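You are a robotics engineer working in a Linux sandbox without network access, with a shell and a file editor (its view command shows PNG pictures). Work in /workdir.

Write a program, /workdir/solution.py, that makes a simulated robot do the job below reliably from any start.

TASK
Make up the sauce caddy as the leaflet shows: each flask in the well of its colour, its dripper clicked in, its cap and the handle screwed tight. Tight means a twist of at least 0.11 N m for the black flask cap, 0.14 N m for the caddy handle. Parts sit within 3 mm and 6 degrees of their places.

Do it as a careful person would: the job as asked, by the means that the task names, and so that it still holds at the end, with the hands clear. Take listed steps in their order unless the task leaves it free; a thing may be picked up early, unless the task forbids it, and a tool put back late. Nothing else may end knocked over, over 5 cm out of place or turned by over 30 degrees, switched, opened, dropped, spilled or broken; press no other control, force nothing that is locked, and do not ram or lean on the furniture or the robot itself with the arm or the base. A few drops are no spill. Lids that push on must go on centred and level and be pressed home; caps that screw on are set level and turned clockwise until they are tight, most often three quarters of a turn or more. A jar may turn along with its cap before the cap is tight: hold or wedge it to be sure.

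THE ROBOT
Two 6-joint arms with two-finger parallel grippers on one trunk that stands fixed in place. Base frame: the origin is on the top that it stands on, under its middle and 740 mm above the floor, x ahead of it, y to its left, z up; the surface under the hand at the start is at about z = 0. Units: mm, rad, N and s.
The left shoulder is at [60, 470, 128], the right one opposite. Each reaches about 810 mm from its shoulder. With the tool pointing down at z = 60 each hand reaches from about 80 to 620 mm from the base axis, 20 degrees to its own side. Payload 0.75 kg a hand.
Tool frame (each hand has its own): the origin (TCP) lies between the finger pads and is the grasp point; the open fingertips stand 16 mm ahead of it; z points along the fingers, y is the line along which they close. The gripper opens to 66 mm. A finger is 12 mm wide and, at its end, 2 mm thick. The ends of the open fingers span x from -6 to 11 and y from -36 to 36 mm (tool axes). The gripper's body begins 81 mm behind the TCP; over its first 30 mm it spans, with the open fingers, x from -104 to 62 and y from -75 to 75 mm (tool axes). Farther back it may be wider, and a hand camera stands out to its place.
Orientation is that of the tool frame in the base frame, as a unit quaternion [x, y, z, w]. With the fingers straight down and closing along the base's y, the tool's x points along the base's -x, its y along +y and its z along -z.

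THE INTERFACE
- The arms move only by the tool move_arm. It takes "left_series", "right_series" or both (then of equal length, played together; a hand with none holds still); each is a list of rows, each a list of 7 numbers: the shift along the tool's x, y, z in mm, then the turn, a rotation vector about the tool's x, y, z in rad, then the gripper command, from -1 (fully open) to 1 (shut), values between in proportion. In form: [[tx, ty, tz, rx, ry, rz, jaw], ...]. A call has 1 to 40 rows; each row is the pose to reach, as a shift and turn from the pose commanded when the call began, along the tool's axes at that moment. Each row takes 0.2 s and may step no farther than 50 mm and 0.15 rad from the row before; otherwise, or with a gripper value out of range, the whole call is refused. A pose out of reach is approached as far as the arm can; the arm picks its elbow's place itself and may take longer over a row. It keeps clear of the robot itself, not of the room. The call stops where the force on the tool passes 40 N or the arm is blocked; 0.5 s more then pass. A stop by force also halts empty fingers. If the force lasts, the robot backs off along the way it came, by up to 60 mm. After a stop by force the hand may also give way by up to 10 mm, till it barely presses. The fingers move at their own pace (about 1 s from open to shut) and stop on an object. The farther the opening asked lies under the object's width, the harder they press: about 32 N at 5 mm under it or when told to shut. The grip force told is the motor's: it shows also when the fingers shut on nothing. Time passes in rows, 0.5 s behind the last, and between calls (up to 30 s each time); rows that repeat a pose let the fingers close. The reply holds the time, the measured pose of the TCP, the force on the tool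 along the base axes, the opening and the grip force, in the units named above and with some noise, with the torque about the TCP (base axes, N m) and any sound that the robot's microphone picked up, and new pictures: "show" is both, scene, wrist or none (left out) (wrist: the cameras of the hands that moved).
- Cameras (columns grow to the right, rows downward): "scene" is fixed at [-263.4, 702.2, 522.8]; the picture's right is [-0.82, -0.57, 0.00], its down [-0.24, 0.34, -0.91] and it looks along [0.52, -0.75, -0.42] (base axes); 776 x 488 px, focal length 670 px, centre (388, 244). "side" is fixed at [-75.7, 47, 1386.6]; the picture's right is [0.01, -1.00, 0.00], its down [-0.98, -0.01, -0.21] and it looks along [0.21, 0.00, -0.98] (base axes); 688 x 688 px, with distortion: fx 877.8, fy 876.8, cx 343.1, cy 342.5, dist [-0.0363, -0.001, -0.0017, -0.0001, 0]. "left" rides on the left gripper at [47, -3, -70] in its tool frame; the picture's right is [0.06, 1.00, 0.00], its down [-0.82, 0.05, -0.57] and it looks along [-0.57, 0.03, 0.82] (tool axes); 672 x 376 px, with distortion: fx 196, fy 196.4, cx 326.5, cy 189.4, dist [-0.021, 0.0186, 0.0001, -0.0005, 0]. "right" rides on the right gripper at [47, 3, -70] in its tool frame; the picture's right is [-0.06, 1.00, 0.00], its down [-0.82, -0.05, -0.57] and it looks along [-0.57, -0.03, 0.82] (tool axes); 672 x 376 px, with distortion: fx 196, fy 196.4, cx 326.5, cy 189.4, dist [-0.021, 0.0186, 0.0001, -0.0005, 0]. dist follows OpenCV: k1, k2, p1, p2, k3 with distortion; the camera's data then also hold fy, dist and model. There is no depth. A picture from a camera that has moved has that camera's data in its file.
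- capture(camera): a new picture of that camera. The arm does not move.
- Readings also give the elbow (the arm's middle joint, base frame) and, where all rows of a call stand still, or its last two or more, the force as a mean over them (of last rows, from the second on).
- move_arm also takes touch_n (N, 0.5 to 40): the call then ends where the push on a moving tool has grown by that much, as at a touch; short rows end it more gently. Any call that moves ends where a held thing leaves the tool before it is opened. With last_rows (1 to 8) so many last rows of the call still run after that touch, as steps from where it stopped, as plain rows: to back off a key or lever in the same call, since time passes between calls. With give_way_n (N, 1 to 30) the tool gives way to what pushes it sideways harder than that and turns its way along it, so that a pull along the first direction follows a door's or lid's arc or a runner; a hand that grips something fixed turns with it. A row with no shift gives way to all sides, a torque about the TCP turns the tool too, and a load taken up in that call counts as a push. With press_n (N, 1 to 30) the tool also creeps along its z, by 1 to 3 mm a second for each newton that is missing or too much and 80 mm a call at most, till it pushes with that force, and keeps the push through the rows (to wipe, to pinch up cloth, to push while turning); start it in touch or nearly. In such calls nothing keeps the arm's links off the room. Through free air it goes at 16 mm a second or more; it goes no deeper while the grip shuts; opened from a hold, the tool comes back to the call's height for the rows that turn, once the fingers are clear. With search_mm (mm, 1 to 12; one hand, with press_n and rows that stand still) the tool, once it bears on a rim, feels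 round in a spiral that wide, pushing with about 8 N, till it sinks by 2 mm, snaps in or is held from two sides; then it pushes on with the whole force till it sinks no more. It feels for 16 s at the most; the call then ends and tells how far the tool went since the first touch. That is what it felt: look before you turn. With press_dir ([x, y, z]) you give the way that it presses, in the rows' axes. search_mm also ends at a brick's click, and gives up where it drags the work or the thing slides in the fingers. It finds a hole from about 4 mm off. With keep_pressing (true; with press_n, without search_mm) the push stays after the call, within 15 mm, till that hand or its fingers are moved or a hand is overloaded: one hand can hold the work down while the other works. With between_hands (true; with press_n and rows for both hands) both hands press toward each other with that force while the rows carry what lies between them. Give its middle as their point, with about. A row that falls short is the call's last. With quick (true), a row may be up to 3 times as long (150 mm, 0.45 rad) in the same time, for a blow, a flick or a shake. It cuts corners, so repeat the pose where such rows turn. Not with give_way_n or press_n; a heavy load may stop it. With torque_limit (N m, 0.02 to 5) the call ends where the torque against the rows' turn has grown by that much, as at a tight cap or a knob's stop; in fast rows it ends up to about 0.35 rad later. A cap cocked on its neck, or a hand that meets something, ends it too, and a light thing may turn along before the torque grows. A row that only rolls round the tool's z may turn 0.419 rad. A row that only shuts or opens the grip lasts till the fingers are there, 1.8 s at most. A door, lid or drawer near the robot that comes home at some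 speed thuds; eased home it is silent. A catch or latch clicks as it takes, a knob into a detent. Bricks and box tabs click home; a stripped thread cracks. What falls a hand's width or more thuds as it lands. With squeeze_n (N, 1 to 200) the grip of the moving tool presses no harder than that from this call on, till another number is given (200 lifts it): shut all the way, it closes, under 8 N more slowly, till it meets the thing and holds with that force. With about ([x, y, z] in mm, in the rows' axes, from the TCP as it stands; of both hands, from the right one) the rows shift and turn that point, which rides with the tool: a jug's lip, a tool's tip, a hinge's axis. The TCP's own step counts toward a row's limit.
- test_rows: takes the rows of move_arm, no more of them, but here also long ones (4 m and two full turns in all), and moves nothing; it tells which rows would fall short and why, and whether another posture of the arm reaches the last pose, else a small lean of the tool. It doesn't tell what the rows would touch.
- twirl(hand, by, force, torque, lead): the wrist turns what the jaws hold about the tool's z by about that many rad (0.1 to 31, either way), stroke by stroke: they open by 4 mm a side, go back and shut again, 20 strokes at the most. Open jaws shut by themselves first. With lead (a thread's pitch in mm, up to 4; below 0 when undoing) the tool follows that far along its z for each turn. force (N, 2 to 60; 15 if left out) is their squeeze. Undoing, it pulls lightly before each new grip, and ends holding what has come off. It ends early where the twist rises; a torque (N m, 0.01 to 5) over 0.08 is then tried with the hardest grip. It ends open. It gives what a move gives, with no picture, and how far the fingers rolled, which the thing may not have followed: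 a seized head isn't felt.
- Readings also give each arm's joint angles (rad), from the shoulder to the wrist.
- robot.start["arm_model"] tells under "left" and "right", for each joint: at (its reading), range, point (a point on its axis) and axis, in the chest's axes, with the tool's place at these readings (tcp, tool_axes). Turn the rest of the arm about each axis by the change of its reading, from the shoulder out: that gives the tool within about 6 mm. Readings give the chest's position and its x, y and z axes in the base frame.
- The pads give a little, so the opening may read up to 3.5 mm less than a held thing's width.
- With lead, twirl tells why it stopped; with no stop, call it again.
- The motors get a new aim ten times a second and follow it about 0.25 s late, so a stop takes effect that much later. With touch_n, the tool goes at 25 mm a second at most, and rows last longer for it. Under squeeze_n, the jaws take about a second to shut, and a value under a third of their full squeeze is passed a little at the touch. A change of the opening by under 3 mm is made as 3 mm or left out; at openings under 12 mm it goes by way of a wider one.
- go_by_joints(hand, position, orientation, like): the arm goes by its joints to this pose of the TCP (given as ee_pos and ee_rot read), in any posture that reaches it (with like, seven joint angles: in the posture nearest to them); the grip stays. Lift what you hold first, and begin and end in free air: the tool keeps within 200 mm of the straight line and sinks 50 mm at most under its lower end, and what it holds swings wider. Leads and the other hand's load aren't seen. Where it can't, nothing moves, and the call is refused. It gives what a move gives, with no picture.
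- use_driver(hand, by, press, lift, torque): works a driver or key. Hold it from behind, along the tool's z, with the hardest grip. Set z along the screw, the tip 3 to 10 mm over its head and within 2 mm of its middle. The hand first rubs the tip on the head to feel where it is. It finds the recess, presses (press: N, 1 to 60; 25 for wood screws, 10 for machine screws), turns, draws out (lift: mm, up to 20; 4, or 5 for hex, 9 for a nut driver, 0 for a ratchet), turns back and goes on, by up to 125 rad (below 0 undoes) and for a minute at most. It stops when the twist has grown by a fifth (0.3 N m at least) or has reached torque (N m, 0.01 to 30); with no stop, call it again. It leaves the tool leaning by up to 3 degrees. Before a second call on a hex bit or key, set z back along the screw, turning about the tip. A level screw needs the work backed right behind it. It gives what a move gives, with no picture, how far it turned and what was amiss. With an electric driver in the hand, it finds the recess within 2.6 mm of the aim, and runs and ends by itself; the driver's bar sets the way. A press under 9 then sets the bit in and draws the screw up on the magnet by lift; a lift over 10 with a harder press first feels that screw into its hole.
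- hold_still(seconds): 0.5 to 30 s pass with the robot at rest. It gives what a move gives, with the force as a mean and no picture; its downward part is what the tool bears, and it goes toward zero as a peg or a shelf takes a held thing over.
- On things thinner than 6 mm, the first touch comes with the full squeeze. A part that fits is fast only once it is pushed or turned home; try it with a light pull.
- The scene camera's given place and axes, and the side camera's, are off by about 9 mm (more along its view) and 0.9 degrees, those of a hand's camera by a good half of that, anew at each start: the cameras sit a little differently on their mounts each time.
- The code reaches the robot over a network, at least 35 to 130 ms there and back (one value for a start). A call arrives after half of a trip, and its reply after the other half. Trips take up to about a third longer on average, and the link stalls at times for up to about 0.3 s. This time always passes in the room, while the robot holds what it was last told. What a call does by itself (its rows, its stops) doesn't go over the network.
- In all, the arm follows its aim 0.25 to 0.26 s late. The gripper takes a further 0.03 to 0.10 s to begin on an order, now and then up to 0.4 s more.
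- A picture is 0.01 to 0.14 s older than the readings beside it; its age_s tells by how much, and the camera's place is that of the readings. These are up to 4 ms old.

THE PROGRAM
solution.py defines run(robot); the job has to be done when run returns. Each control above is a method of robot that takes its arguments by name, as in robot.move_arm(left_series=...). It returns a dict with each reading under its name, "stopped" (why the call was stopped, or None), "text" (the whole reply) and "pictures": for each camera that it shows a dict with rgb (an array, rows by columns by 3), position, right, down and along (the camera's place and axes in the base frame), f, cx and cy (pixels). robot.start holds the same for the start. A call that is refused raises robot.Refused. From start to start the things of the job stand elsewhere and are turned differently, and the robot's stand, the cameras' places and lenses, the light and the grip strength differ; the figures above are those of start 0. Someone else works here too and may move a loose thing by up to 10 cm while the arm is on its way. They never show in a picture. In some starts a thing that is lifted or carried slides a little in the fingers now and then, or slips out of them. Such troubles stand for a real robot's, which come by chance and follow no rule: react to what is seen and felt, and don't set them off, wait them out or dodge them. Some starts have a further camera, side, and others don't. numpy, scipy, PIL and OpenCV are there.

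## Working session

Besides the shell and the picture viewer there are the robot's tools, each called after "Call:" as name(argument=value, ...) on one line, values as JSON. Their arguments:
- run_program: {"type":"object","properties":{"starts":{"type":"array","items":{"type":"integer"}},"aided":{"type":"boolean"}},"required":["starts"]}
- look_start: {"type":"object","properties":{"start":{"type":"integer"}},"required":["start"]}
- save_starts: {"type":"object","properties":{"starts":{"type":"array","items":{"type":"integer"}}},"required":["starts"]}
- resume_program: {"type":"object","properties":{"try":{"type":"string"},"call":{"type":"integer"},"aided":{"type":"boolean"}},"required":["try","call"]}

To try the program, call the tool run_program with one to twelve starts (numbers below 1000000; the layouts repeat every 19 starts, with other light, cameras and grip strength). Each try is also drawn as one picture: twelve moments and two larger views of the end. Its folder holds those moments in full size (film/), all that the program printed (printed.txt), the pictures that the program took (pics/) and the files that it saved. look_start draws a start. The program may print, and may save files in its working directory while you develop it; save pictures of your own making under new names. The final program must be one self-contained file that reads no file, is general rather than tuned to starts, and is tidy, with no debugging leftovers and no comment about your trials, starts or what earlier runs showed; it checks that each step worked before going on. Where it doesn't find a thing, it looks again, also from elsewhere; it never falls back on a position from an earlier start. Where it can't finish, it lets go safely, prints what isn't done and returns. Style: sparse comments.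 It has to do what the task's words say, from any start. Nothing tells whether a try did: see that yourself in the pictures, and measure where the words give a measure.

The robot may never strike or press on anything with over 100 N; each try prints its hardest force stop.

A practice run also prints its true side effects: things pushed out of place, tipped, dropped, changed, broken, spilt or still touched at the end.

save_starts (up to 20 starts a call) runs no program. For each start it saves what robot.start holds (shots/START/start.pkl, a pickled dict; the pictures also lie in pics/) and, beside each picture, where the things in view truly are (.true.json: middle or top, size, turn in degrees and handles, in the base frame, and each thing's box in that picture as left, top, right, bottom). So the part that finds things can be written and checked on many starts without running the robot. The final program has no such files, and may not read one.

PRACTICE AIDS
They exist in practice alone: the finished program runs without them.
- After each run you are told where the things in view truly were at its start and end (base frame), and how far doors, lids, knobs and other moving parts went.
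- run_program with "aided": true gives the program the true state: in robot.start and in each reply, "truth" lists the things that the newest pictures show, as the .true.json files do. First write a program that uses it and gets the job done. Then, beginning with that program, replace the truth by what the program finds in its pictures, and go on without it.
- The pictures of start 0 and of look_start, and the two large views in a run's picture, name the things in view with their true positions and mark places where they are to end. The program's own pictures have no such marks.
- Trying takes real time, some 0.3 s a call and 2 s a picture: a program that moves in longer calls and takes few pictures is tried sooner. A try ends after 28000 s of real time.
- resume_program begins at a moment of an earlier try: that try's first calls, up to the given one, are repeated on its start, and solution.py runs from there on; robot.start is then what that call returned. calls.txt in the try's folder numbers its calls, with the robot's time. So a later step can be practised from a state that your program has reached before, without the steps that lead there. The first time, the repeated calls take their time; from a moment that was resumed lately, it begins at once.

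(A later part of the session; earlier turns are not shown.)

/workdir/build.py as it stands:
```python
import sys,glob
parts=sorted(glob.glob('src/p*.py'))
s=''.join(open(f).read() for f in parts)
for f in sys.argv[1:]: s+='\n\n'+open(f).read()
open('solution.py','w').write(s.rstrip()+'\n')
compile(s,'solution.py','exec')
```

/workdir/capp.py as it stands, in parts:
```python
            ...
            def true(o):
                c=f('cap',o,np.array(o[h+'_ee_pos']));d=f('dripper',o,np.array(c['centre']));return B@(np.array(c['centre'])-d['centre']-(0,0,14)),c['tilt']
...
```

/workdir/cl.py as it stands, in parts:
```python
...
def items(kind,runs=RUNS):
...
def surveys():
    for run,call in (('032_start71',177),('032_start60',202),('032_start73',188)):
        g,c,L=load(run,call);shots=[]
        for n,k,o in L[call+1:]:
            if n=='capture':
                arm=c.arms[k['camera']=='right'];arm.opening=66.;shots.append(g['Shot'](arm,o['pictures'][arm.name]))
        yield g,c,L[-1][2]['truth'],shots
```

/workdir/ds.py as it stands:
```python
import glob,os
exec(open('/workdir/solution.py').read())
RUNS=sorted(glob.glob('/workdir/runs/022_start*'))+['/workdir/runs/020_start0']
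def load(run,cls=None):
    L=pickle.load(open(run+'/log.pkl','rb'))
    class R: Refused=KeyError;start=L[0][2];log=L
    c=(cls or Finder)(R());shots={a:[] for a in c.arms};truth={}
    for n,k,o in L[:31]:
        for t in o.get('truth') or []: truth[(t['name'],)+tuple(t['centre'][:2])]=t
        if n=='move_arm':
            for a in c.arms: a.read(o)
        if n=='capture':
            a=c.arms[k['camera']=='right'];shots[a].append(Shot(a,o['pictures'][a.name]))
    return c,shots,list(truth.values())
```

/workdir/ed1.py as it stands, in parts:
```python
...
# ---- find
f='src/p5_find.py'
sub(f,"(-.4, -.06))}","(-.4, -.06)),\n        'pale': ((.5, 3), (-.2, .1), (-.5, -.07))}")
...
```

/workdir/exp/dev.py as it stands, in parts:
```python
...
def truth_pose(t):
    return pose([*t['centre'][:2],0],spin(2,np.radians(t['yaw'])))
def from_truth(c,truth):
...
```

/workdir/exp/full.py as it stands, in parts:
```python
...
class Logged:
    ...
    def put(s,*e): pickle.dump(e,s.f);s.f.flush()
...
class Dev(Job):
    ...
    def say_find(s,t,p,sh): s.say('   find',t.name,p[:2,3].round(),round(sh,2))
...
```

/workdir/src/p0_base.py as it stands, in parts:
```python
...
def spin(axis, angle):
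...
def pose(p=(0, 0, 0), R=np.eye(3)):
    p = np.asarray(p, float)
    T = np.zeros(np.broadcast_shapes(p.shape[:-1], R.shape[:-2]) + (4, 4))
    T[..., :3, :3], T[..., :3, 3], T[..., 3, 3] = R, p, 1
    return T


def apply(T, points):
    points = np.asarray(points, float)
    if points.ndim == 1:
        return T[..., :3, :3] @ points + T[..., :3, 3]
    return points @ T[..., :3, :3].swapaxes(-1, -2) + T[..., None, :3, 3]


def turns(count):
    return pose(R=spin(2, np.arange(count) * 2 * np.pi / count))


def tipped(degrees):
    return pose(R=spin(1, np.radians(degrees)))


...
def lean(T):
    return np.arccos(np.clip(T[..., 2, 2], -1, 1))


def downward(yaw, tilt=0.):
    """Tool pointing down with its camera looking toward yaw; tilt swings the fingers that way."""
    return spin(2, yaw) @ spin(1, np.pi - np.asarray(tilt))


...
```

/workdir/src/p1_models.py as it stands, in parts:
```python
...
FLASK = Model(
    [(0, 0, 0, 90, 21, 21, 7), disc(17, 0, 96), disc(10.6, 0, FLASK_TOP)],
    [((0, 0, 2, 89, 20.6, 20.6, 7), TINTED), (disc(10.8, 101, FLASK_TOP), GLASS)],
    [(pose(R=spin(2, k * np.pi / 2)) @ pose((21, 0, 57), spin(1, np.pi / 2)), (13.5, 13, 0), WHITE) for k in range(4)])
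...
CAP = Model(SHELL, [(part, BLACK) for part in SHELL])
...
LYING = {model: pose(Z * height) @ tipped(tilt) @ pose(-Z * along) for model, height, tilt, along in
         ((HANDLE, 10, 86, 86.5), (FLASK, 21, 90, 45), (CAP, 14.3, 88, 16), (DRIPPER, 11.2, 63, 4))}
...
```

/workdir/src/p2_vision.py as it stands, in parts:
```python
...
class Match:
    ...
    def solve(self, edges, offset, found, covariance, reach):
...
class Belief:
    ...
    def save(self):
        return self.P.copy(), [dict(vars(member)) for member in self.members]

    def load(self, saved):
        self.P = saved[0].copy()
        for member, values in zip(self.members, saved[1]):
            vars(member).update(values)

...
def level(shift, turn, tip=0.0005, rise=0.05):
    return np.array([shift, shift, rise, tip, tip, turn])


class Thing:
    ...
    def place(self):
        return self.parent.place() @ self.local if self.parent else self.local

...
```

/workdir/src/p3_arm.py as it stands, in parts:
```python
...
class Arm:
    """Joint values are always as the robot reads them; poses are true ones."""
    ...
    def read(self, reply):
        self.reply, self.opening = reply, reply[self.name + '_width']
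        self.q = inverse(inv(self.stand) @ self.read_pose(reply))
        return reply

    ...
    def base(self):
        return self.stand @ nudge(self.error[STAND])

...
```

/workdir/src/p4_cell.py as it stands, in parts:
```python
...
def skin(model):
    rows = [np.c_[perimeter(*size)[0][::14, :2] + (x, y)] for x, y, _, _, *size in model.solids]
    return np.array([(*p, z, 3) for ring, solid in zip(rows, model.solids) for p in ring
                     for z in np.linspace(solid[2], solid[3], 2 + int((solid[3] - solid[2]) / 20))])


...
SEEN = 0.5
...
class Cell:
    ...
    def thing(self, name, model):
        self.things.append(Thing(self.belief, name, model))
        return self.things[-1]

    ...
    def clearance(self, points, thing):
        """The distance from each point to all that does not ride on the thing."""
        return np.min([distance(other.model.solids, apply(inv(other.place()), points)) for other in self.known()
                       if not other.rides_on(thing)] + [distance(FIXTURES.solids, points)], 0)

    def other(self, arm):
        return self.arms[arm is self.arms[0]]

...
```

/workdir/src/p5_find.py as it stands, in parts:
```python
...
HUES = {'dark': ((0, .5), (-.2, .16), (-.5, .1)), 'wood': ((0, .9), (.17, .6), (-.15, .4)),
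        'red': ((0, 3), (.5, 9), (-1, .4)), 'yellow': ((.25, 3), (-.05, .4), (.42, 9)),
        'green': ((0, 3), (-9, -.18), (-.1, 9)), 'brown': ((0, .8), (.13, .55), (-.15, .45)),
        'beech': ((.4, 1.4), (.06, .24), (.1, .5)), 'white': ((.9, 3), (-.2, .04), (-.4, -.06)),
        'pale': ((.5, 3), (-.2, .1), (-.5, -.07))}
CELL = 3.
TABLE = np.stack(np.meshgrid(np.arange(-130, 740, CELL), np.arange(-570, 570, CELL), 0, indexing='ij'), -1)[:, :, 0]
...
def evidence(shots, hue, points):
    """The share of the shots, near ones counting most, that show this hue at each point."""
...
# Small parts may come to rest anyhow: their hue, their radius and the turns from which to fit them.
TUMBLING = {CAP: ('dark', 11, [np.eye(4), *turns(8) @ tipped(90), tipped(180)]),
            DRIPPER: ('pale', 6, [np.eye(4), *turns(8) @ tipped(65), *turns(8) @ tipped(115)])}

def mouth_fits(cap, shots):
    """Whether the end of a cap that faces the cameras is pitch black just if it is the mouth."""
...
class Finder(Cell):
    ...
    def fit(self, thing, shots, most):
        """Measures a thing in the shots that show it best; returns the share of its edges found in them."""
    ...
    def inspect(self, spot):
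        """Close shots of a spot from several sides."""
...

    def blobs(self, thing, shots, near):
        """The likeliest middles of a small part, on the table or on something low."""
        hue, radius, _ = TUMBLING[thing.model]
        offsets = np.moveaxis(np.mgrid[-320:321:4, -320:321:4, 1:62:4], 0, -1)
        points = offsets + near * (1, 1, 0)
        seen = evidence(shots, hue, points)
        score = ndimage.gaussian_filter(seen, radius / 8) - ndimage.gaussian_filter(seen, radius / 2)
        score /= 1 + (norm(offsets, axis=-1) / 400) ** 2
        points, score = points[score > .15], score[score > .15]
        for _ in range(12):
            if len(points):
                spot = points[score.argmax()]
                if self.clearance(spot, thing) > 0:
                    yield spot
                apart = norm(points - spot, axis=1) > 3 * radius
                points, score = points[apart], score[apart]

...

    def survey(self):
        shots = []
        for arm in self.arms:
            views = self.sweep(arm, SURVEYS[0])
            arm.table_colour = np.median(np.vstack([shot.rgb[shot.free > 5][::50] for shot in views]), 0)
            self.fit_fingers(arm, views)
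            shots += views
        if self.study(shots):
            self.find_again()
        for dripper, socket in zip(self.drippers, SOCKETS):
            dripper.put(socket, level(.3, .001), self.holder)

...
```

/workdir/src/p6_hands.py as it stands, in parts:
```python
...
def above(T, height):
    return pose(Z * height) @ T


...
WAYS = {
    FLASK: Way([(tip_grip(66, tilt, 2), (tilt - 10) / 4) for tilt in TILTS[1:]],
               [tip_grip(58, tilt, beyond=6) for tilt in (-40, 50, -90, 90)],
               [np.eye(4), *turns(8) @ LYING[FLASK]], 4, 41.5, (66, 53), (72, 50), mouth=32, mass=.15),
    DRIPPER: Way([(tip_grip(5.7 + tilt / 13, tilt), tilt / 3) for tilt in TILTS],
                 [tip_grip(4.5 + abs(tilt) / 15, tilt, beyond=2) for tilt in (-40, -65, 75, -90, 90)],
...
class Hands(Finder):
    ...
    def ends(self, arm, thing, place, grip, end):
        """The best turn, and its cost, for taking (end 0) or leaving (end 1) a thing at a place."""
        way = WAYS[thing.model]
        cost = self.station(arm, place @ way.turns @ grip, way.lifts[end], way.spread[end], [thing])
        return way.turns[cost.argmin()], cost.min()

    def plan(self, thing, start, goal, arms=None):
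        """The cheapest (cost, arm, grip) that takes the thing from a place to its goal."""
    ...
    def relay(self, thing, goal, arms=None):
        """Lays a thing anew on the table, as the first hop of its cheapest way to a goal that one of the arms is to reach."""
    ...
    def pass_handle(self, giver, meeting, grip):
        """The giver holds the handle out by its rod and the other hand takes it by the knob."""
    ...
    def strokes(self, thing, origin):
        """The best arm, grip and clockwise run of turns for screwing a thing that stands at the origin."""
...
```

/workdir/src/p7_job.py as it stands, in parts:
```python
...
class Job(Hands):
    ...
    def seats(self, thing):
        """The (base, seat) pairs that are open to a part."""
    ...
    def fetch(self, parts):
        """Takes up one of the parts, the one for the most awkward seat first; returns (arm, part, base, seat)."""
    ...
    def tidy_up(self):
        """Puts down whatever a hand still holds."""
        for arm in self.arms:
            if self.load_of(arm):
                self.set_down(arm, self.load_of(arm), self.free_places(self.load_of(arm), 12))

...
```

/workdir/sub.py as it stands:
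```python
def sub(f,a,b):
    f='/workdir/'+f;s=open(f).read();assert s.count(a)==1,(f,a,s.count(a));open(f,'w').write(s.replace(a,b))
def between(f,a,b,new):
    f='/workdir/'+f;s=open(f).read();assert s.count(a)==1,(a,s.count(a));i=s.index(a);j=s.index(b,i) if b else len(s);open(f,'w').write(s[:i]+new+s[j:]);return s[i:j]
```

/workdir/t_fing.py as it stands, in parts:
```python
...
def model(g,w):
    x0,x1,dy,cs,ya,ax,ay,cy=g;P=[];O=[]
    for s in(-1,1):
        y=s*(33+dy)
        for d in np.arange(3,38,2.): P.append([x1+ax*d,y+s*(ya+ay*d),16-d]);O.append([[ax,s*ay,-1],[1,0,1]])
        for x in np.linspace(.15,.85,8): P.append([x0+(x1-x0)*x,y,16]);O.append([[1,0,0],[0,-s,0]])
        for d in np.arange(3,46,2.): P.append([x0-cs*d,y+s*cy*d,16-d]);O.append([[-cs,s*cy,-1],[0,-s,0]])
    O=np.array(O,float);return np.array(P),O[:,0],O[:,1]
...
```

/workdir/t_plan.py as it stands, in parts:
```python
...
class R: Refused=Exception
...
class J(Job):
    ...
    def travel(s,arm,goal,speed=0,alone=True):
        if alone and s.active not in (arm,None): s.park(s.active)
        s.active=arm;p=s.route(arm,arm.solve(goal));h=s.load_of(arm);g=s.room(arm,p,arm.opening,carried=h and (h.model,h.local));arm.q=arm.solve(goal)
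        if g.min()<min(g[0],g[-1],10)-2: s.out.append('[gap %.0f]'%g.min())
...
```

```bash
cd /workdir && python - <<'E'
from sub import *
f='src/p5_find.py'
between(f,"    def blobs(","    def survey(",'''    def blobs(self, thing, shots, near, reach):
        """The likeliest middles of a small part that lies on the table or on something low."""
        hue, radius, _ = TUMBLING[thing.model]
        offsets = np.moveaxis(np.mgrid[-reach:reach:4, -reach:reach:4, -19:66:4], 0, -1)
        points = offsets + near * (1, 1, 0)
        seen = evidence(shots, hue, points) ** 2
        score = ndimage.gaussian_filter(seen, radius / 6) - ndimage.gaussian_filter(seen, radius / 2)
        score /= 1 + (norm(offsets, axis=-1) / 400) ** 2
        points, score = points[score > .08], score[score > .08]
        gap = np.minimum(points[:, 2], self.clearance(points, thing))
        score[(gap < radius / 4) | (gap > 2.2 * radius)] = 0
        spots = []
        while score.any() and len(spots) < 4:
            spots.append(points[score.argmax()])
            score[norm(points - spots[-1], axis=1) < 3.5 * radius] = 0
        return spots

    def search(self, thing, shots, near):
        """Finds a small part, however it lies, by going close to what may be it."""
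        for spot in self.blobs(thing, shots, near, 320):
            close = self.inspect(spot)
            middles = close and self.blobs(thing, close, spot, 28)
            before = self.belief.save()
            best, after = 0.66, None
            for turn in TUMBLING[thing.model][2] if middles else ():
                thing.put(pose(middles[0]) @ turn @ pose(-thing.model.middle), level(2.5, .2, .15, 2.5))
                self.fit(thing, close, 4)
                share = self.fit(thing, close, 4)
                self.say_find(thing, thing.local, share)
                if share > best and (thing.model is not CAP or mouth_fits(thing, close)):
                    best, after = share, self.belief.save()
                self.belief.load(before)
            if after:
                self.belief.load(after)
                return True
        return False

''')
sub(f,"(-.5, -.07))}","(-.5, -.07)), 'black': ((0, .75), (-.3, .12), (-.7, .03))}")
sub(f,"CAP: ('dark', 11,","CAP: ('black', 11,")
E
python build.py exp/full.py
cat > t_search.py <<'E'
from cl import *
import time
np.set_printoptions(precision=1,suppress=True,linewidth=200)
for g,c,truth,shots in surveys():
    globals().update({k:g[k] for k in 'pose spin level lean apply turns evidence TABLE Z HUES Sign patch norm'.split()})
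    for th,nm in ((c.caps[0],'black'),(c.drippers[0],'white')):
        T=np.array([t['centre'] for t in truth if nm in t['name']]);t0=time.time()
        print(nm,[(s-T[norm(T-s,axis=1).argmin()]).astype(int).tolist() for s in c.blobs(th,shots[14:],T.mean(0)+(50,-60,0),320)],'%.0fs'%(time.time()-t0))
for kind in ('black','white'):
  for g,c,t,shots in items(kind):
    th=next(d for d in (c.drippers if kind=='white' else c.caps) if d.local is None);c.fit(c.holder,shots,4);b=c.belief.save()
    spot=np.array(t['centre'])+(-8,4,0.);cls=type(c);m=[]
    c.inspect=lambda s:shots;c.blobs=lambda th,sh,near,reach:[spot] if reach>100 else m.append(cls.blobs(c,th,sh,near,reach)) or m[-1];sh=[];c.say_find=lambda t,p,s:sh.append(s)
    ok=c.search(th,shots,spot);print(kind,t['tilt'],m[0] and m[0][0]-t['centre'],ok and (apply(th.local,th.model.middle)-t['centre'],int(np.degrees(lean(th.local)))),np.sort(sh)[-3:]*100);c.belief.load(b)
E
python t_search.py
```

```text
black [[-3, -1, 1], [-6, -4, -1], [-5, -1, -3], [-4, -2, 1]] 1s
white [[-5, -3, -1], [-3, -2, 4], [-4, 2, 4], [-1, -4, 4]] 1s
black [[-11, 0, 7], [-8, -4, 1], [-7, 1, 1], [-4, -4, 21]] 1s
white [[-8, 0, -1], [-6, 0, 0], [-6, -2, -1], [-11, -2, 3]] 1s
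black [[-3, -1, 5], [-6, -3, -1], [-8, 6, 1], [-4, -10, 37]] 1s
white [[-6, -4, 0], [-3, -2, -1], [-4, 0, 4], [-3, -4, 1]] 1s
black 0 [-4. -4.  5.] (array([-3.69, -1.5 ,  0.82]), 0) [46.63 81.31 90.73]
black 180 [-4.  0.  5.] (array([-2.9 , -0.86,  0.33]), 179) [44.62 73.14 87.66]
black 88 [-8.  0.  3.] (array([-4.76, -0.75,  0.2 ]), 87) [67.04 80.57 88.31]
black 180 [-4.  0.  5.] (array([-3.42, -1.59,  1.1 ]), 179) [48.23 78.19 90.91]
black 126 [-8. -4.  1.] (array([-6.37,  0.39, -0.33]), 125) [44.86 65.71 89.56]
black 88 [-12.   0.   3.] (array([-6.75, -0.27, -0.31]), 88) [46.83 84.09 89.66]
black 0 [-8.  0.  5.] (array([-6.69, -0.87,  0.36]), 0) [45.34 83.9  90.83]
black 0 [-8.  0. 21.] False [17.28 20.95 37.67]
black 0 [-4.  0. 21.] False [38.58 43.96 88.6 ]
black 88 [-8.  0.  3.] (array([-4.8 , -2.98, -0.22]), 87) [81.66 82.01 89.72]
black 0 [-12.   0.   5.] (array([-5.07, -3.11,  0.04]), 0) [56.46 85.93 91.19]
black 0 [-4. -4.  5.] (array([-3.49, -4.17,  0.78]), 0) [47.88 83.58 91.85]
white 115 [ 0. -8.  4.] (array([-2.85, -1.69, -1.17]), 114) [67.89 73.12 81.56]
white 115 [-4. -4.  0.] (array([-4.  , -1.26, -0.73]), 115) [72.5  83.31 83.48]
white 115 [-4.  0.  4.] (array([-3.44, -0.49, -0.45]), 113) [59.19 62.28 80.32]
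white 0 [-8.  0. -1.] (array([-4.13, -1.09, -0.53]), 11) [75.02 78.65 79.02]
white 0 [-8.  0. -1.] (array([-4.92, -1.02, -7.49]), 149) [75.44 82.53 89.24]
white 0 [-12.  -4.   3.] (array([-7.15, -0.19, -0.04]), 3) [84.92 85.85 87.23]
white 115 [-8.  0.  0.] (array([-6.54,  0.12, -0.57]), 115) [82.61 83.01 83.17]
white 0 [-8.  0. -1.] (array([-6.56, -0.34, -0.46]), 2) [70.59 70.75 90.18]
white 0 [-4. -4. -1.] (array([-3.39, -2.32, -0.7 ]), 2) [71.85 77.08 88.81]
white 90 [-8. -4.  0.] False [62.11 62.5  63.45]
white 115 [-4. -8.  5.] (array([-4.08, -3.22,  0.01]), 116) [69.31 81.05 81.35]
white 115 [-4. -4.  0.] (array([-3.86, -3.6 , -0.99]), 112) [82.22 82.35 82.39]
```

```bash
cd /workdir && python - <<'E'
from sub import *
f='src/p5_find.py'
between(f,"        gap = np.minimum(points[:, 2]","    def survey(",'''        below = points - 1.6 * radius * Z
        score *= (self.clearance(points, thing) > 1) & (np.minimum(below[:, 2], self.clearance(below, thing)) < 0)
        spots = []
        while score.any() and len(spots) < 4:
            apart = norm(points - points[score.argmax()], axis=1)
            spots.append(np.average(points, 0, score * (apart < 1.5 * radius)))
            score[apart < 3.5 * radius] = 0
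        return spots

    def search(self, thing, shots, near):
        """Finds a small part, however it lies, by going close to what may be it."""
        for spot in self.blobs(thing, shots, near, 320):
            close = self.inspect(spot)
            middles = self.blobs(thing, close, spot, 28)[:1] if close else []
            before = self.belief.save()
            best, after = 0, None
            for turn in 2 * TUMBLING[thing.model][2] if middles else ():
                thing.put(pose(np.mean(middles[-2:], 0)) @ turn @ pose(-thing.model.middle), level(2, .2, .15, 2))
                self.fit(thing, close, 4)
                share, middle = self.fit(thing, close, 4), apply(thing.local, thing.model.middle)
                self.say_find(thing, thing.local, share)
                possible = self.clearance(middle, thing) > 1 and (thing.model is not CAP or mouth_fits(thing, close))
                if possible and share > max(best, SEEN):
                    best, after = share, self.belief.save()
                    middles.append(middle)
                self.belief.load(before)
            if best > 0.68:
                self.belief.load(after)
                return True
        return False

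''')
E
python build.py exp/full.py; python t_search.py | cut -c1-130
```

```text
black [[-3, 0, -4], [-6, -3, -4], [-4, -1, -5], [-3, -2, -4]] 2s
white [[-5, -2, 0], [-3, -1, -2], [-5, 0, -2], [-1, -5, -2]] 2s
black [[-10, -2, -2], [-8, 0, -4], [-7, -3, -8], [-12, 0, -22]] 2s
white [[-5, 0, -6], [-6, 0, -2], [-7, -1, 0], [-11, -2, 2]] 2s
black [[-3, -1, -4], [-5, -3, -4], [-8, 6, -4], [0, 5, -4]] 2s
white [[-5, -3, -1], [-3, -2, 0], [-4, -3, -2], [-4, -8, -1]] 2s
black 0 [-4.79 -3.06 -3.64] (array([-3.78, -1.39,  0.38]), 0) [80.97 90.   90.38]
black 180 [-4.65 -0.61 -3.5 ] (array([-3.06, -0.69, -1.49]), 179) [74.26 86.91 88.12]
black 88 [-7.96 -0.62 -2.14] (array([-4.9 , -0.84,  0.1 ]), 87) [79.44 87.38 88.87]
black 180 [-4.93 -1.37 -3.29] (array([-3.6 , -1.76,  0.21]), 179) [79.33 89.83 90.72]
black 126 [-7.87 -3.52 -8.03] False [48.05 66.92 66.92]
black 88 [-12.11  -0.66  -2.29] (array([-6.65, -0.33, -0.4 ]), 88) [84.27 88.31 90.04]
black 0 [-10.94   0.43  -4.09] (array([-7.2 , -0.74, -0.01]), 0) [84.66 89.57 89.57]
black 0 [-6.54 -0.96 23.8 ] False [24.57 24.57 24.6 ]
black 0 [-4.03 -1.82 23.84] False [34.62 34.62 34.92]
black 88 [-7.5  -0.82 -2.4 ] (array([-4.72, -3.11, -0.55]), 87) [82.79 90.41 91.91]
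black 0 [-13.48  -1.91  -4.75] False [86.66 91.65 91.65]
black 0 [-7.09 -3.58 -4.28] (array([-4.14, -4.03,  0.62]), 0) [83.06 91.83 91.83]
white 115 [-1.53 -7.17 -1.62] (array([-3.21, -1.99, -1.02]), 114) [81.29 83.44 83.6 ]
white 115 [-4.25 -2.64 -2.42] (array([-3.56, -0.89, -0.65]), 114) [82.31 83.85 84.07]
white 115 [-4.46 -0.15 -2.22] (array([-3.45, -0.22, -0.6 ]), 116) [81.13 81.27 82.79]
white 0 [-6.22 -0.66  0.57] (array([-3.84, -1.09, -0.81]), 3) [75.26 85.53 88.97]
white 0 [-7.36  0.04  0.55] (array([-6.3 ,  0.47, -0.12]), 4) [81.36 84.65 87.4 ]
white 0 [-11.65  -4.69   0.82] False [82.07 82.45 82.45]
white 115 [-7.43  0.47 -2.56] (array([-6.49,  0.61, -0.59]), 115) [82.19 82.86 83.05]
white 0 [-7.6  -0.16 -6.58] (array([-6.9 , -0.76, -1.54]), 12) [71.69 80.55 81.67]
white 0 [-4.11 -3.09  0.55] (array([-3.51, -2.15, -1.05]), 0) [89.88 89.88 90.51]
white 90 [-7.22 -3.1  -1.71] (array([-3.6 , -2.51, -1.15]), 89) [60.88 64.38 80.2 ]
white 115 [-3.43 -7.75 -1.35] (array([-3.68, -2.95, -0.22]), 115) [80.61 81.93 82.38]
white 115 [-3.86 -3.58 -2.48] (array([-3.45, -3.26, -0.81]), 115) [81.98 81.98 82.04]
```

```bash
cd /workdir && python - <<'E'
from sub import *
f='src/p5_find.py'
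between(f,"        score *= (self.clearance","    def search(",'''        free = (self.clearance(points, thing) > 1) & (np.minimum(below[:, 2], self.clearance(below, thing)) < 0)
        spots = []
        while free.any() and len(spots) < 4:
            apart = norm(points - points[(score * free).argmax()], axis=1)
            spots.append(np.average(points, 0, score * (apart < 1.5 * radius)))
            free &= apart > 3.5 * radius
        return spots

''')
sub('t_search.py',"    th=next(d for d in (c.drippers if kind=='white' else c.caps) if d.local is None);","    for d in c.drippers+c.caps: d.parent=d.local=None\n    th=(c.drippers if kind=='white' else c.caps)[0];")
E
python build.py exp/full.py; python t_search.py | cut -c1-130 | tail -24
```

```text
black 0 [-4.54 -3.07  2.81] (array([-3.88, -1.2 ,  0.5 ]), 0) [81.29 90.03 90.36]
black 180 [-4.36 -0.18  3.36] (array([-3.14, -0.57,  0.19]), 179) [73.14 87.46 88.05]
black 88 [-7.78 -0.59  2.93] (array([-4.74, -0.94,  0.14]), 87) [79.75 87.1  87.93]
black 180 [-4.53 -0.74  3.72] (array([-3.53, -1.73,  1.04]), 179) [79.74 90.91 91.21]
black 126 [-7.74 -3.25 -2.43] (array([-6.37,  0.6 , -0.56]), 124) [69.32 77.95 89.96]
black 88 [-11.76  -0.5    2.84] (array([-6.93, -0.34, -0.17]), 88) [83.76 88.69 89.39]
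black 0 [-10.63   0.07   1.84] (array([-6.86, -0.92,  0.26]), 0) [84.34 91.7  91.73]
black 0 [-8.7  -0.67  2.03] (array([-6.71, -1.08,  0.43]), 0) [86.18 91.48 91.48]
black 0 [-7.04 -3.74  2.51] (array([-4.  , -2.72,  0.61]), 0) [83.59 90.04 90.04]
black 88 [-7.36 -0.89  2.41] (array([-4.61, -3.29, -0.4 ]), 87) [81.97 89.63 90.52]
black 0 [-4.45 -3.93  1.31] (array([-4.24, -3.45,  0.06]), 0) [80.56 84.82 85.15]
black 0 [-6.74 -3.67  1.45] (array([-4.14, -4.06,  0.88]), 0) [83.62 92.3  92.3 ]
white 115 [-1.2  -7.19  1.74] (array([-3.2 , -2.11, -0.99]), 115) [81.55 82.25 83.33]
white 115 [-4.   -2.76  0.16] (array([-3.81, -0.85, -0.68]), 114) [83.56 83.81 84.02]
white 115 [-4.43  0.06  0.93] (array([-3.4 , -0.51, -0.62]), 113) [81.39 81.75 81.88]
white 0 [-6.6  -0.5  -1.23] (array([-4.07, -1.09, -0.81]), 4) [80.28 84.82 88.82]
white 0 [-7.51  0.05 -1.4 ] (array([-6.16,  0.47,  0.12]), 4) [80.06 86.79 87.99]
white 0 [-7.79 -0.1  -1.29] (array([-6.75,  0.26, -0.37]), 3) [87.12 88.25 88.52]
white 115 [-7.38  0.5   0.  ] (array([-6.35,  0.37, -0.46]), 115) [83.82 83.82 84.  ]
white 0 [-7.67 -0.13 -4.81] (array([-6.4 , -0.44, -0.06]), 6) [69.9  80.98 85.91]
white 0 [-4.11 -3.31 -1.45] (array([-3.34, -2.22, -0.64]), 2) [84.61 88.78 89.41]
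white 90 [-7.34 -3.25 -0.37] False [60.93 62.1  62.27]
white 115 [-5.14 -7.41  1.81] (array([-4.14, -3.12, -0.04]), 113) [67.6  75.75 76.11]
white 115 [-3.71 -3.54  0.19] (array([-3.88, -3.46, -0.85]), 114) [81.7  82.34 82.6 ]
```

```bash
cd /workdir && python - <<'E'
from sub import *
sub('src/p5_find.py',"*turns(8) @ tipped(65), *turns(8) @ tipped(115)]","*turns(9) @ tipped(115), *turns(8) @ tipped(65), *turns(10) @ tipped(90)]")
E
python build.py exp/full.py; ls shots | tr '\n' ' '; ls shots/0 shots/0/pics; python -c "
import json
for t in json.load(open('/workdir/shots/0/pics/000_scene.true.json'))[:30]: print({k:v for k,v in t.items() if k in ('name','centre','yaw','tilt')})" | tail -5; ls *.py
```

```text
0 1 10 11 12 13 14 15 16 17 18 19 2 20 21 22 23 24 25 26 27 28 29 3 30 31 32 33 34 35 36 37 4 5 6 7 8 9 shots/0:
pics
start.pkl

shots/0/pics:
000_left.json
000_left.png
000_left.true.json
000_right.json
000_right.png
000_right.true.json
000_scene.json
000_scene.png
000_scene.true.json
000_side.json
000_side.png
000_side.true.json
body.py
build.py
calls.py
capb.py
capp.py
capt.py
ckc.py
cl.py
cmds.py
ds.py
ed1.py
ed2.py
explib.py
fr.py
kin.py
logs.py
mont.py
mv.py
plot.py
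rck.py
replay.py
see.py
solution.py
st.py
sub.py
t_cap.py
t_close.py
t_core.py
t_dims.py
t_drip.py
t_find.py
t_fing.py
t_fing2.py
t_fit.py
t_fit2.py
t_geo.py
t_geo2.py
t_kin.py
t_plan.py
t_play.py
t_rect.py
t_search.py
t_steps.py
t_stiff.py
t_track.py
t_x.py
tmp.py
tools_list.py
tools_mont.py
tr.py
vis0.pyTraceback (most recent call last):
  File "<string>", line 3, in <module>
    for t in json.load(open('/workdir/shots/0/pics/000_scene.true.json'))[:30]: print({k:v for k,v in t.items() if k in ('name','centre','yaw','tilt')})
             ~~~~~~~~~~~~~~~~~~~~~~~~~~~~~~~~~~~~~~~~~~~~~~~~~~~~~~~~~~~~^^^^^
KeyError: slice(None, 30, None)
```

```bash
cd /workdir && cat t_plan.py; cat t_find.py | head -30
```

```text
exec(open('solution.py').read())
import json,glob
class R: Refused=Exception
def truth(n):
    T={}
    for f in glob.glob('shots/%d/pics/*.true.json'%n):
        for t in json.load(open(f))['things']:
            T.setdefault((t['name'],)+tuple(np.round(np.array(t['centre'][:2])/25)),t)
    return list(T.values())
class J(Job):
    def take(s,arm,thing,grip):
        T=thing.place()@grip
        s.travel(arm,above(T,WAYS[thing.model].lifts[0]));thing.put(inv(grip),np.zeros(6),arm)
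    def travel(s,arm,goal,speed=0,alone=True):
        if alone and s.active not in (arm,None): s.park(s.active)
        s.active=arm;p=s.route(arm,arm.solve(goal));h=s.load_of(arm);g=s.room(arm,p,arm.opening,carried=h and (h.model,h.local));arm.q=arm.solve(goal)
        if g.min()<min(g[0],g[-1],10)-2: s.out.append('[gap %.0f]'%g.min())
    def set_down(s,arm,thing,places):
        s.out.append('RELAY%s'%places[0][:2,3].round());thing.put(places[0],np.zeros(6))
    def say(s,*w):
        if w[0]=='fetch': s.out.append('%s%d(%.0f)'%(w[4][0][0],w[4][1]+.5,w[3]) if w[4] else '--')
    def leave(s,arm,part,base,seat):
        way=WAYS[part.model];turn,cost=s.ends(arm,part,base.place()@seat,inv(part.local),1)
        if cost==np.inf: s.out.append('NOMATE')
        s.travel(arm,above(base.place()@seat@turn@inv(part.local),way.lifts[1]));part.put(seat,np.zeros(6),base);s.done.add(part)
if __name__=='__main__':
  for n in map(int,sys.argv[1:]):
    r=R();r.start=pickle.load(open('shots/%d/start.pkl'%n,'rb'));c=J(r);from_truth(c,truth(n));t0=time.time()
    for a in c.arms: a.q=a.solve(pose((270,440*a.side,310),downward(0)))
    c.out=out=[]
    try:
      for parts in (list(c.flasks.values()),c.drippers,c.caps):
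        for p in parts:
            if p.local is None:
                out.append('??');b,seat=c.seats(p)[0];p.put(seat,np.zeros(6),b);c.done.add(p)
        while not c.done.issuperset(parts):
            arm,part,base,seat=c.fetch([p for p in parts if p not in c.done]);c.leave(arm,part,base,seat)
            if part.model is CAP:
                arm,grip,run_=c.strokes(part,part.place()[:3,3]);out.append('S%s%d/%d'%(arm.name[0],180.5-np.degrees(lean(grip)),len(run_)-2));part.local[2,3]=111
        out.append('|')
      h=c.handle;(caddy,seat),=c.seats(h)
      arm,grip,run_=c.strokes(h,apply(caddy.place(),seat[:3,3]));out.append('S%s%d/%d'%(arm.name[0],180.5-np.degrees(lean(grip)),len(run_)-2))
      if h.local is not None:
        giver=c.other(arm);meeting = pose((280, 0, 310), spin(0, -arm.side * np.pi / 4)) @ pose((0, 0, -160))
        p=c.plan(h,h.place(),meeting,[giver])
        if p[0]>20: out.append('c%.0f'%p[0]);c.relay(h,meeting,[giver]);p=c.plan(h,h.place(),meeting,[giver])
        out.append('give %.0f'%p[0]);c.take(giver,h,p[2])
        turn,cost=c.ends(giver,h,meeting,inv(h.local),1);c.travel(giver,meeting@turn@inv(h.local));way=WAYS[HANDLE]
        cost = c.station(arm, h.place() @ way.turns @ grip, 1, 56, [h], alone=False);out.append('knob %.0f'%cost.min())
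        grip = way.turns[cost.argmin()] @ grip;c.travel(arm,h.place()@above(grip,55),alone=False);arm.q=arm.solve(h.place()@grip);h.put(inv(grip),np.zeros(6),arm)
        giver.q=giver.solve(giver.place()@pose((0,0,-60)));c.park(giver);c.active=arm;c.leave(arm,h,caddy,seat)
    except Exception as e: out.append('ERR '+repr(e))
    print(n,'%.0fs'%(time.time()-t0),' '.join(out),flush=True)
exec(open('/workdir/ds.py').read())
class F(Finder):
    def say_find(s,t,p,sh): s.tried.setdefault(t.name,[]).append((p[:2,3].round(),round(sh,2)))
    def find_again(s,t): print('   MISSING',t.name,s.tried.get(t.name))
def report(c,truth):
    out=[]
    for t in c.known():
        if t.model is DRIPPER: continue
        key={'caddy':'sauce caddy','holder':'dripper holder','cap':'black flask cap','handle':'caddy handle','leaflet':'leaflet'}.get(t.name) or t.name.replace(' ',' sauce ')
        p=apply(t.place(),(0,0,86.5) if t.model is HANDLE else (0,0,0));yaw=np.degrees(heading(t.place()))
        if t.model is LEAFLET: p=p+96*spin(2,heading(t.place()))[:,1]
        tt=[x for x in truth if x['name']==key]
        if not tt: out.append(t.name+' notruth');continue
        x=min(tt,key=lambda x:norm(p[:2]-x['centre'][:2]));e=norm(p[:2]-x['centre'][:2])
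        dy=np.degrees(wrap(np.radians(yaw-x['yaw']),np.pi/2 if t.model is FLASK else 2*np.pi))
        out.append('%s %.0f%s'%(t.name[:3],e,'' if t.model in(CAP,HANDLE) else '/%.0f'%dy)+('[%.2f,%d]'%(max(s for _,s in c.tried[t.name]),len(c.tried[t.name])) if t.model not in (CAP,LEAFLET) else ''))
    return ' '.join(out)+' caps '+str([float(s) for _,s in c.tried['cap']])
if __name__=='__main__':
  for run in RUNS if len(sys.argv)<2 else [r for r in RUNS if r.split('start')[1] in sys.argv[1:]]:
    c,shots,truth=load(run,F);c.tried={};t0=time.time()
    for a,ss in shots.items():
        a.table_colour=np.median(np.vstack([s.rgb[s.free>5][::50] for s in ss]),0);c.fit_fingers(a,ss)
    try: c.study(sum(shots.values(),[]))
    except Exception: traceback.print_exc()
    print(run[-7:],'%.0fs'%(time.time()-t0),report(c,truth),flush=True)
```

```bash
cd /workdir && grep -rn "def from_truth" --include=*.py . | grep -v runs/ | head -3; cat ds.py
```

```text
./exp/dev.py:15:def from_truth(c,truth):
import glob,os
exec(open('/workdir/solution.py').read())
RUNS=sorted(glob.glob('/workdir/runs/022_start*'))+['/workdir/runs/020_start0']
def load(run,cls=None):
    L=pickle.load(open(run+'/log.pkl','rb'))
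    class R: Refused=KeyError;start=L[0][2];log=L
    c=(cls or Finder)(R());shots={a:[] for a in c.arms};truth={}
    for n,k,o in L[:31]:
        for t in o.get('truth') or []: truth[(t['name'],)+tuple(t['centre'][:2])]=t
        if n=='move_arm':
            for a in c.arms: a.read(o)
        if n=='capture':
            a=c.arms[k['camera']=='right'];shots[a].append(Shot(a,o['pictures'][a.name]))
    return c,shots,list(truth.values())
```

```bash
cd /workdir && sed -n '15,32p' exp/dev.py | awk '/^def /{n++} n<2' > ft.txt; cat ft.txt; python - <<'E'
s=open('t_plan.py').read()
head=s[:s.index('class J(Job)')]
open('t_plan.py','w').write(head+open('ft.txt').read()+'''
def _follow(a,path,**k): a.q=a.aimed=np.array(path[-1])
def _grip(a,o,**k): a.opening=o or J.width;a.gripped=0;a.load=0
Arm.follow=_follow;Arm.grip=_grip;Arm.settle=lambda *a,**k:None
class J(Job):
    def look(s,*a): return []
    def take(s,arm,thing,grip): J.width=WAYS[thing.model].width;super().take(arm,thing,grip);J.width=28
    def say(s,*w):
        if w[0]=='fetch': s.out.append('%s%d(%.0f)'%(w[4][0][0],w[4][1]+.5,w[3]) if w[4] else '--')
        if w[0]=='relay': s.out.append('RELAY[%d %s%d -> %d,%d lean%d h%.0f o%.0f]'%(w[2],w[3][0],w[4]+.5,w[5][3],w[5][4],np.degrees(np.arccos(w[5][2])),w[6],w[7]))
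    def leave(s,arm,part,base,seat):
        way=WAYS[part.model];turn,cost=s.ends(arm,part,base.place()@seat,inv(part.local),1)
        if cost==np.inf: s.out.append('NOMATE')
        s.travel(arm,above(base.place()@seat@turn@inv(part.local),way.lifts[1]));part.put(seat,np.zeros(6),base);s.done.add(part)
def fresh(n):
    r=R();r.start=pickle.load(open('shots/%d/start.pkl'%n,'rb'));c=J(r);from_truth(c,truth(n));c.out=[]
    for a in c.arms: a.q=a.solve(pose((270,440*a.side,310),downward(0)))
    return c
def skip(c,parts):
    for p in parts: b,seat=c.seats(p)[0];p.put(seat,np.zeros(6),b);c.done.add(p)
def handle(c):
    h=c.handle;(caddy,seat),=c.seats(h);out=c.out
    arm,grip,run_=c.strokes(h,apply(caddy.place(),seat[:3,3]));out.append('S%s%d/%d'%(arm.name[0],180.5-np.degrees(lean(grip)),len(run_)-2))
    giver=c.other(arm);meeting = pose((280, 0, 310), spin(0, -arm.side * np.pi / 4)) @ pose((0, 0, -160))
    for _ in range(3):
        p=c.plan(h,h.place(),meeting,[giver]);out.append('c%.0f'%p[0])
        if p[0]<20: break
        c.relay(h,meeting,[giver])
    c.take(giver,h,p[2]);c.pass_handle(giver,meeting,grip);c.tidy_up();out.append('laid')
if __name__=='__main__':
  mode=sys.argv[1];rng=np.random.default_rng(1)
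  for n in map(int,sys.argv[2:]):
    c=fresh(n);t0=time.time();groups=[list(c.flasks.values()),c.drippers,c.caps];k='fdch'.index(mode[0])
    try:
        for g in groups[:k]: skip(c,g)
        if k==3:
            if c.handle.local is not None: handle(c)
        else:
            p=[p for p in groups[k] if p.local is not None][rng.integers(2)];p0=p.place()[:3,3]*(1,1,0)
            rest={'f':LYING[FLASK],'d':pose(8.7*Z)@tipped(115)@pose(-4*Z),'c':LYING[CAP],'cu':pose(32.6*Z)@tipped(180)}[mode]
            while True:
                T=pose(p0+rng.normal(size=3)*(55,55,0),spin(2,rng.uniform(0,7)))@rest
                if c.clearance(apply(T,skin(p.model)[:,:3]),p).min()>0: break
            p.put(T,np.zeros(6));c.out.append('at %d,%d gap %d'%(*T[:2,3],c.clearance(apply(T,skin(p.model)[:,:3]),p).min()));c.leave(*c.fetch([p]))
    except Trouble as e: c.out.append('ERR '+repr(e))
    print(n,'%.0fs'%(time.time()-t0),' '.join(c.out),flush=True)
''')
E
export OMP_NUM_THREADS=1 OPENBLAS_NUM_THREADS=1; (python t_plan.py h $(seq 0 18) > /tmp/h.txt 2>&1 &  python t_plan.py f $(seq 0 18) > /tmp/f.txt 2>&1; wait); cat /tmp/h.txt /tmp/f.txt
```

```text
def from_truth(c,truth):
    caps=iter(c.caps);dr=iter(c.drippers)
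    for t in truth:
        n=t['name'];T=truth_pose(t)
        if n=='sauce caddy': c.caddy.put(T,level(.4,.006))
        elif 'sauce flask' in n: c.flasks[n.split()[0]].put(T,level(.5,.01))
        elif 'cap' in n: next(caps).put(T,level(.5,.001))
        elif n=='dripper holder':
            c.holder.put(T,level(.5,.006))
            for x,d in zip(SOCKETS,c.drippers): d.put(x,level(.3,.001),c.holder)
        elif n=='leaflet': c.leaflet.put(T@pose((0,-96,0),spin(0,-.47)),level(1,.01))
        elif n=='caddy handle':
            R=spin(2,np.radians(t['yaw']))@spin(0,np.radians(t['tilt']));c.handle.put(pose(t['centre'],R)@pose((0,0,-86.5)),level(1,.02,.01,.5))
Traceback (most recent call last):
  File "/workdir/t_plan.py", line 55, in <module>
    c=fresh(n);t0=time.time();groups=[list(c.flasks.values()),c.drippers,c.caps];k='fdch'.index(mode[0])
  File "/workdir/t_plan.py", line 38, in fresh
    r=R();r.start=pickle.load(open('shots/%d/start.pkl'%n,'rb'));c=J(r);from_truth(c,truth(n));c.out=[]
                                                                        ~~~~~~~~~~^^^^^^^^^^^^
  File "/workdir/t_plan.py", line 13, in from_truth
    n=t['name'];T=truth_pose(t)
                  ^^^^^^^^^^
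NameError: name 'truth_pose' is not defined
Traceback (most recent call last):
  File "/workdir/t_plan.py", line 55, in <module>
    c=fresh(n);t0=time.time();groups=[list(c.flasks.values()),c.drippers,c.caps];k='fdch'.index(mode[0])
  File "/workdir/t_plan.py", line 38, in fresh
    r=R();r.start=pickle.load(open('shots/%d/start.pkl'%n,'rb'));c=J(r);from_truth(c,truth(n));c.out=[]
                                                                        ~~~~~~~~~~^^^^^^^^^^^^
  File "/workdir/t_plan.py", line 13, in from_truth
    n=t['name'];T=truth_pose(t)
                  ^^^^^^^^^^
NameError: name 'truth_pose' is not defined
```

```bash
cd /workdir && python - <<'E'
import re
d=open('exp/dev.py').read();tp=re.search(r'def truth_pose.*?\n(?=\S)',d,re.S).group(0)
s=open('t_plan.py').read();open('t_plan.py','w').write(s.replace('def from_truth',tp+'def from_truth'))
E
export OMP_NUM_THREADS=1 OPENBLAS_NUM_THREADS=1; (python t_plan.py h $(seq 0 18) > /tmp/h.txt 2>&1 &  python t_plan.py f $(seq 0 18) > /tmp/f.txt 2>&1; wait); cat /tmp/h.txt /tmp/f.txt
```

```text
0 2s Sl0/32 c4 laid
1 2s Sl0/16 c4 laid
2 2s Sl0/32 c14 laid
3 2s Sl0/32 c6 laid
4 2s Sl0/32 c3 laid
5 42s Sr0/32 cinf RELAY[86 r90 -> 140,36 lean86 h20 o5] c3 laid
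6 2s Sl10/12 c4 laid
7 2s Sl0/32 c4 laid
8 42s Sr0/32 cinf RELAY[86 r90 -> 140,36 lean86 h22 o5] c3 laid
9 2s Sl20/12 c4 laid
10 40s Sr20/16 cinf RELAY[86 r90 -> 140,36 lean86 h22 o5] c3 laid
11 3s Sl0/32 c3 laid
12 42s Sl0/32 c32 RELAY[86 r70 -> 128,-211 lean86 h49 o6] c3 laid
13 42s Sr0/32 cinf RELAY[86 r90 -> 140,36 lean86 h20 o5] c3 laid
14 3s Sl0/32 c4 laid
15 2s Sl0/32 c3 laid
16 2s Sr0/32 c19 laid
17 2s Sl0/32 c4 laid
18 3s Sl0/32 c3 laid
0 6s at 313,161 gap 21 -- RELAY[90 l90 -> 245,200 lean90 h28 o25] l50(12)
1 8s at 260,319 gap 2 -- RELAY[90 l90 -> 358,268 lean90 h31 o25] l50(12)
2 8s at 401,13 gap 4 -- ERR Trouble('the red flask is out of reach')
3 8s at 373,376 gap 66 -- RELAY[90 l90 -> 245,200 lean90 h28 o28] l50(14)
4 10s at 229,132 gap 28 -- RELAY[90 l90 -> 185,150 lean90 h28 o26] l50(13)
5 9s at 392,222 gap 92 -- RELAY[90 l90 -> 340,245 lean90 h28 o24] l50(12)
6 8s at 396,400 gap 24 -- ERR Trouble('the yellow flask is out of reach')
7 9s at 281,313 gap 20 -- RELAY[90 l90 -> 95,250 lean90 h28 o25] l50(12)
8 7s at 207,201 gap 15 -- ERR Trouble('the red flask is out of reach')
9 10s at 208,245 gap 54 -- RELAY[90 l90 -> 108,-131 lean90 h33 o26] l50(13)
10 0s at 306,165 gap 71 l50(12)
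11 1s at 209,258 gap 1 l50(12)
12 8s at 125,210 gap 32 -- ERR Trouble('the yellow flask is out of reach')
13 0s at 326,173 gap 47 l50(13)
14 6s at 304,134 gap 21 -- ERR Trouble('the yellow flask is out of reach')
15 6s at 263,341 gap 5 -- ERR Trouble('the red flask is out of reach')
16 7s at 268,74 gap 7 -- ERR Trouble('the red flask is out of reach')
17 8s at 171,354 gap 29 -- RELAY[90 l90 -> 440,155 lean90 h31 o28] l50(14)
18 0s at 199,360 gap 43 l50(12)
```

```bash
cd /workdir && python - <<'E'
from sub import *
sub('t_plan.py',"            p.put(T,np.zeros(6));","            skip(c,[q for q in groups[k] if q is not p]);p.put(T,np.zeros(6));")
E
export OMP_NUM_THREADS=1 OPENBLAS_NUM_THREADS=1; ( (python t_plan.py f $(seq 0 18) | grep ERR; python t_plan.py d $(seq 0 11)) > /tmp/h.txt 2>&1 &  (python t_plan.py c $(seq 0 9); python t_plan.py cu $(seq 10 18)) > /tmp/f.txt 2>&1; wait); cat /tmp/h.txt /tmp/f.txt
```

```text
Still running in the background as job /tmp/bash_jobs.1000/4ba0e264fdf4 (pid 3917).
```

```bash
cat /tmp/h.txt /tmp/f.txt
```

```text
2 8s at 401,13 gap 4 -- ERR Trouble('the red flask is out of reach')
0 29s at 343,-103 gap 8 -- ERR Trouble('the dripper is out of reach')
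1 35s at 114,-175 gap 58 -- RELAY[115 l90 -> 340,53 lean63 h35 o29] r30(14)
2 36s at 424,-47 gap 70 -- RELAY[115 r90 -> 140,96 lean63 h35 o32] l20(16)
3 36s at 258,-153 gap 49 -- RELAY[115 r90 -> 390,-3 lean63 h33 o25] l20(13)
4 35s at 330,-170 gap 3 -- RELAY[115 r90 -> 143,-200 lean63 h33 o24] r20(12)
5 32s at 221,-270 gap 30 -- RELAY[115 r90 -> 286,100 lean63 h36 o24] l20(12)
6 35s at 371,-32 gap 21 -- RELAY[115 r90 -> 293,-50 lean63 h36 o25] l20(12)
7 30s at 406,-192 gap 5 -- ERR Trouble('the dripper is out of reach')
8 20s at 225,-126 gap 16 -- ERR Trouble('the dripper is out of reach')
9 17s at 409,-100 gap 3 -- RELAY[115 r90 -> 190,-53 lean63 h34 o26] r30(13)
10 18s at 250,-218 gap 3 -- ERR Trouble('the dripper is out of reach')
11 16s at 337,-58 gap 4 -- ERR Trouble('the dripper is out of reach')
0 1s at 193,-211 gap 36 r50(17)
1 33s at 1,-217 gap 117 -- RELAY[88 r50 -> 290,150 lean0 h32 o1] l0(0)
2 64s at 462,-98 gap 31 -- RELAY[88 r90 -> 378,-38 lean88 h33 o36] -- RELAY[88 r40 -> 140,-50 lean0 h36 o1] l0(0)
3 33s at 76,-271 gap 80 -- RELAY[88 r50 -> 390,50 lean0 h31 o1] l0(0)
4 61s at 137,-338 gap 11 -- RELAY[88 r130 -> 124,-200 lean88 h34 o31] -- RELAY[88 r40 -> 140,-250 lean0 h31 o1] r0(0)
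5 32s at 245,-249 gap 7 -- RELAY[88 r90 -> 178,38 lean88 h30 o31] l50(15)
6 29s at 221,-355 gap 28 -- RELAY[88 r50 -> 190,-50 lean0 h31 o4] l0(2)
7 30s at 512,64 gap 6 -- ERR Trouble('the cap is out of reach')
8 31s at 403,-314 gap 80 -- RELAY[88 r90 -> 374,-200 lean88 h29 o30] r50(15)
9 30s at 179,-267 gap 57 -- RELAY[88 r40 -> 140,-50 lean0 h31 o6] l0(3)
10 67s at 402,-162 gap 35 -- RELAY[180 r130 -> 128,-111 lean88 h34 o62] -- RELAY[88 r90 -> 140,-65 lean88 h30 o32] r50(16)
11 17s at 158,-367 gap 16 -- RELAY[180 r140 -> 390,34 lean88 h34 o33] l50(18)
12 17s at 175,-133 gap 126 -- RELAY[180 r140 -> 174,-150 lean88 h32 o30] r50(15)
13 37s at 137,-211 gap 141 -- RELAY[180 r140 -> 201,-161 lean88 h32 o32] -- RELAY[88 r40 -> 190,-200 lean0 h31 o1] r0(0)
14 31s at 412,-78 gap 55 -- RELAY[180 l130 -> 390,65 lean88 h33 o34] -- RELAY[88 r40 -> 190,-150 lean0 h33 o1] r0(1)
15 15s at 486,-355 gap 175 -- RELAY[180 r140 -> 390,-215 lean88 h32 o33] r50(16)
16 18s at 128,-152 gap 103 -- RELAY[180 r140 -> 140,-115 lean88 h35 o32] r50(16)
17 17s at 184,-160 gap 147 -- RELAY[180 r140 -> 274,-100 lean88 h32 o30] r50(15)
18 18s at 164,-136 gap 7 -- ERR Trouble('the cap is out of reach')
```

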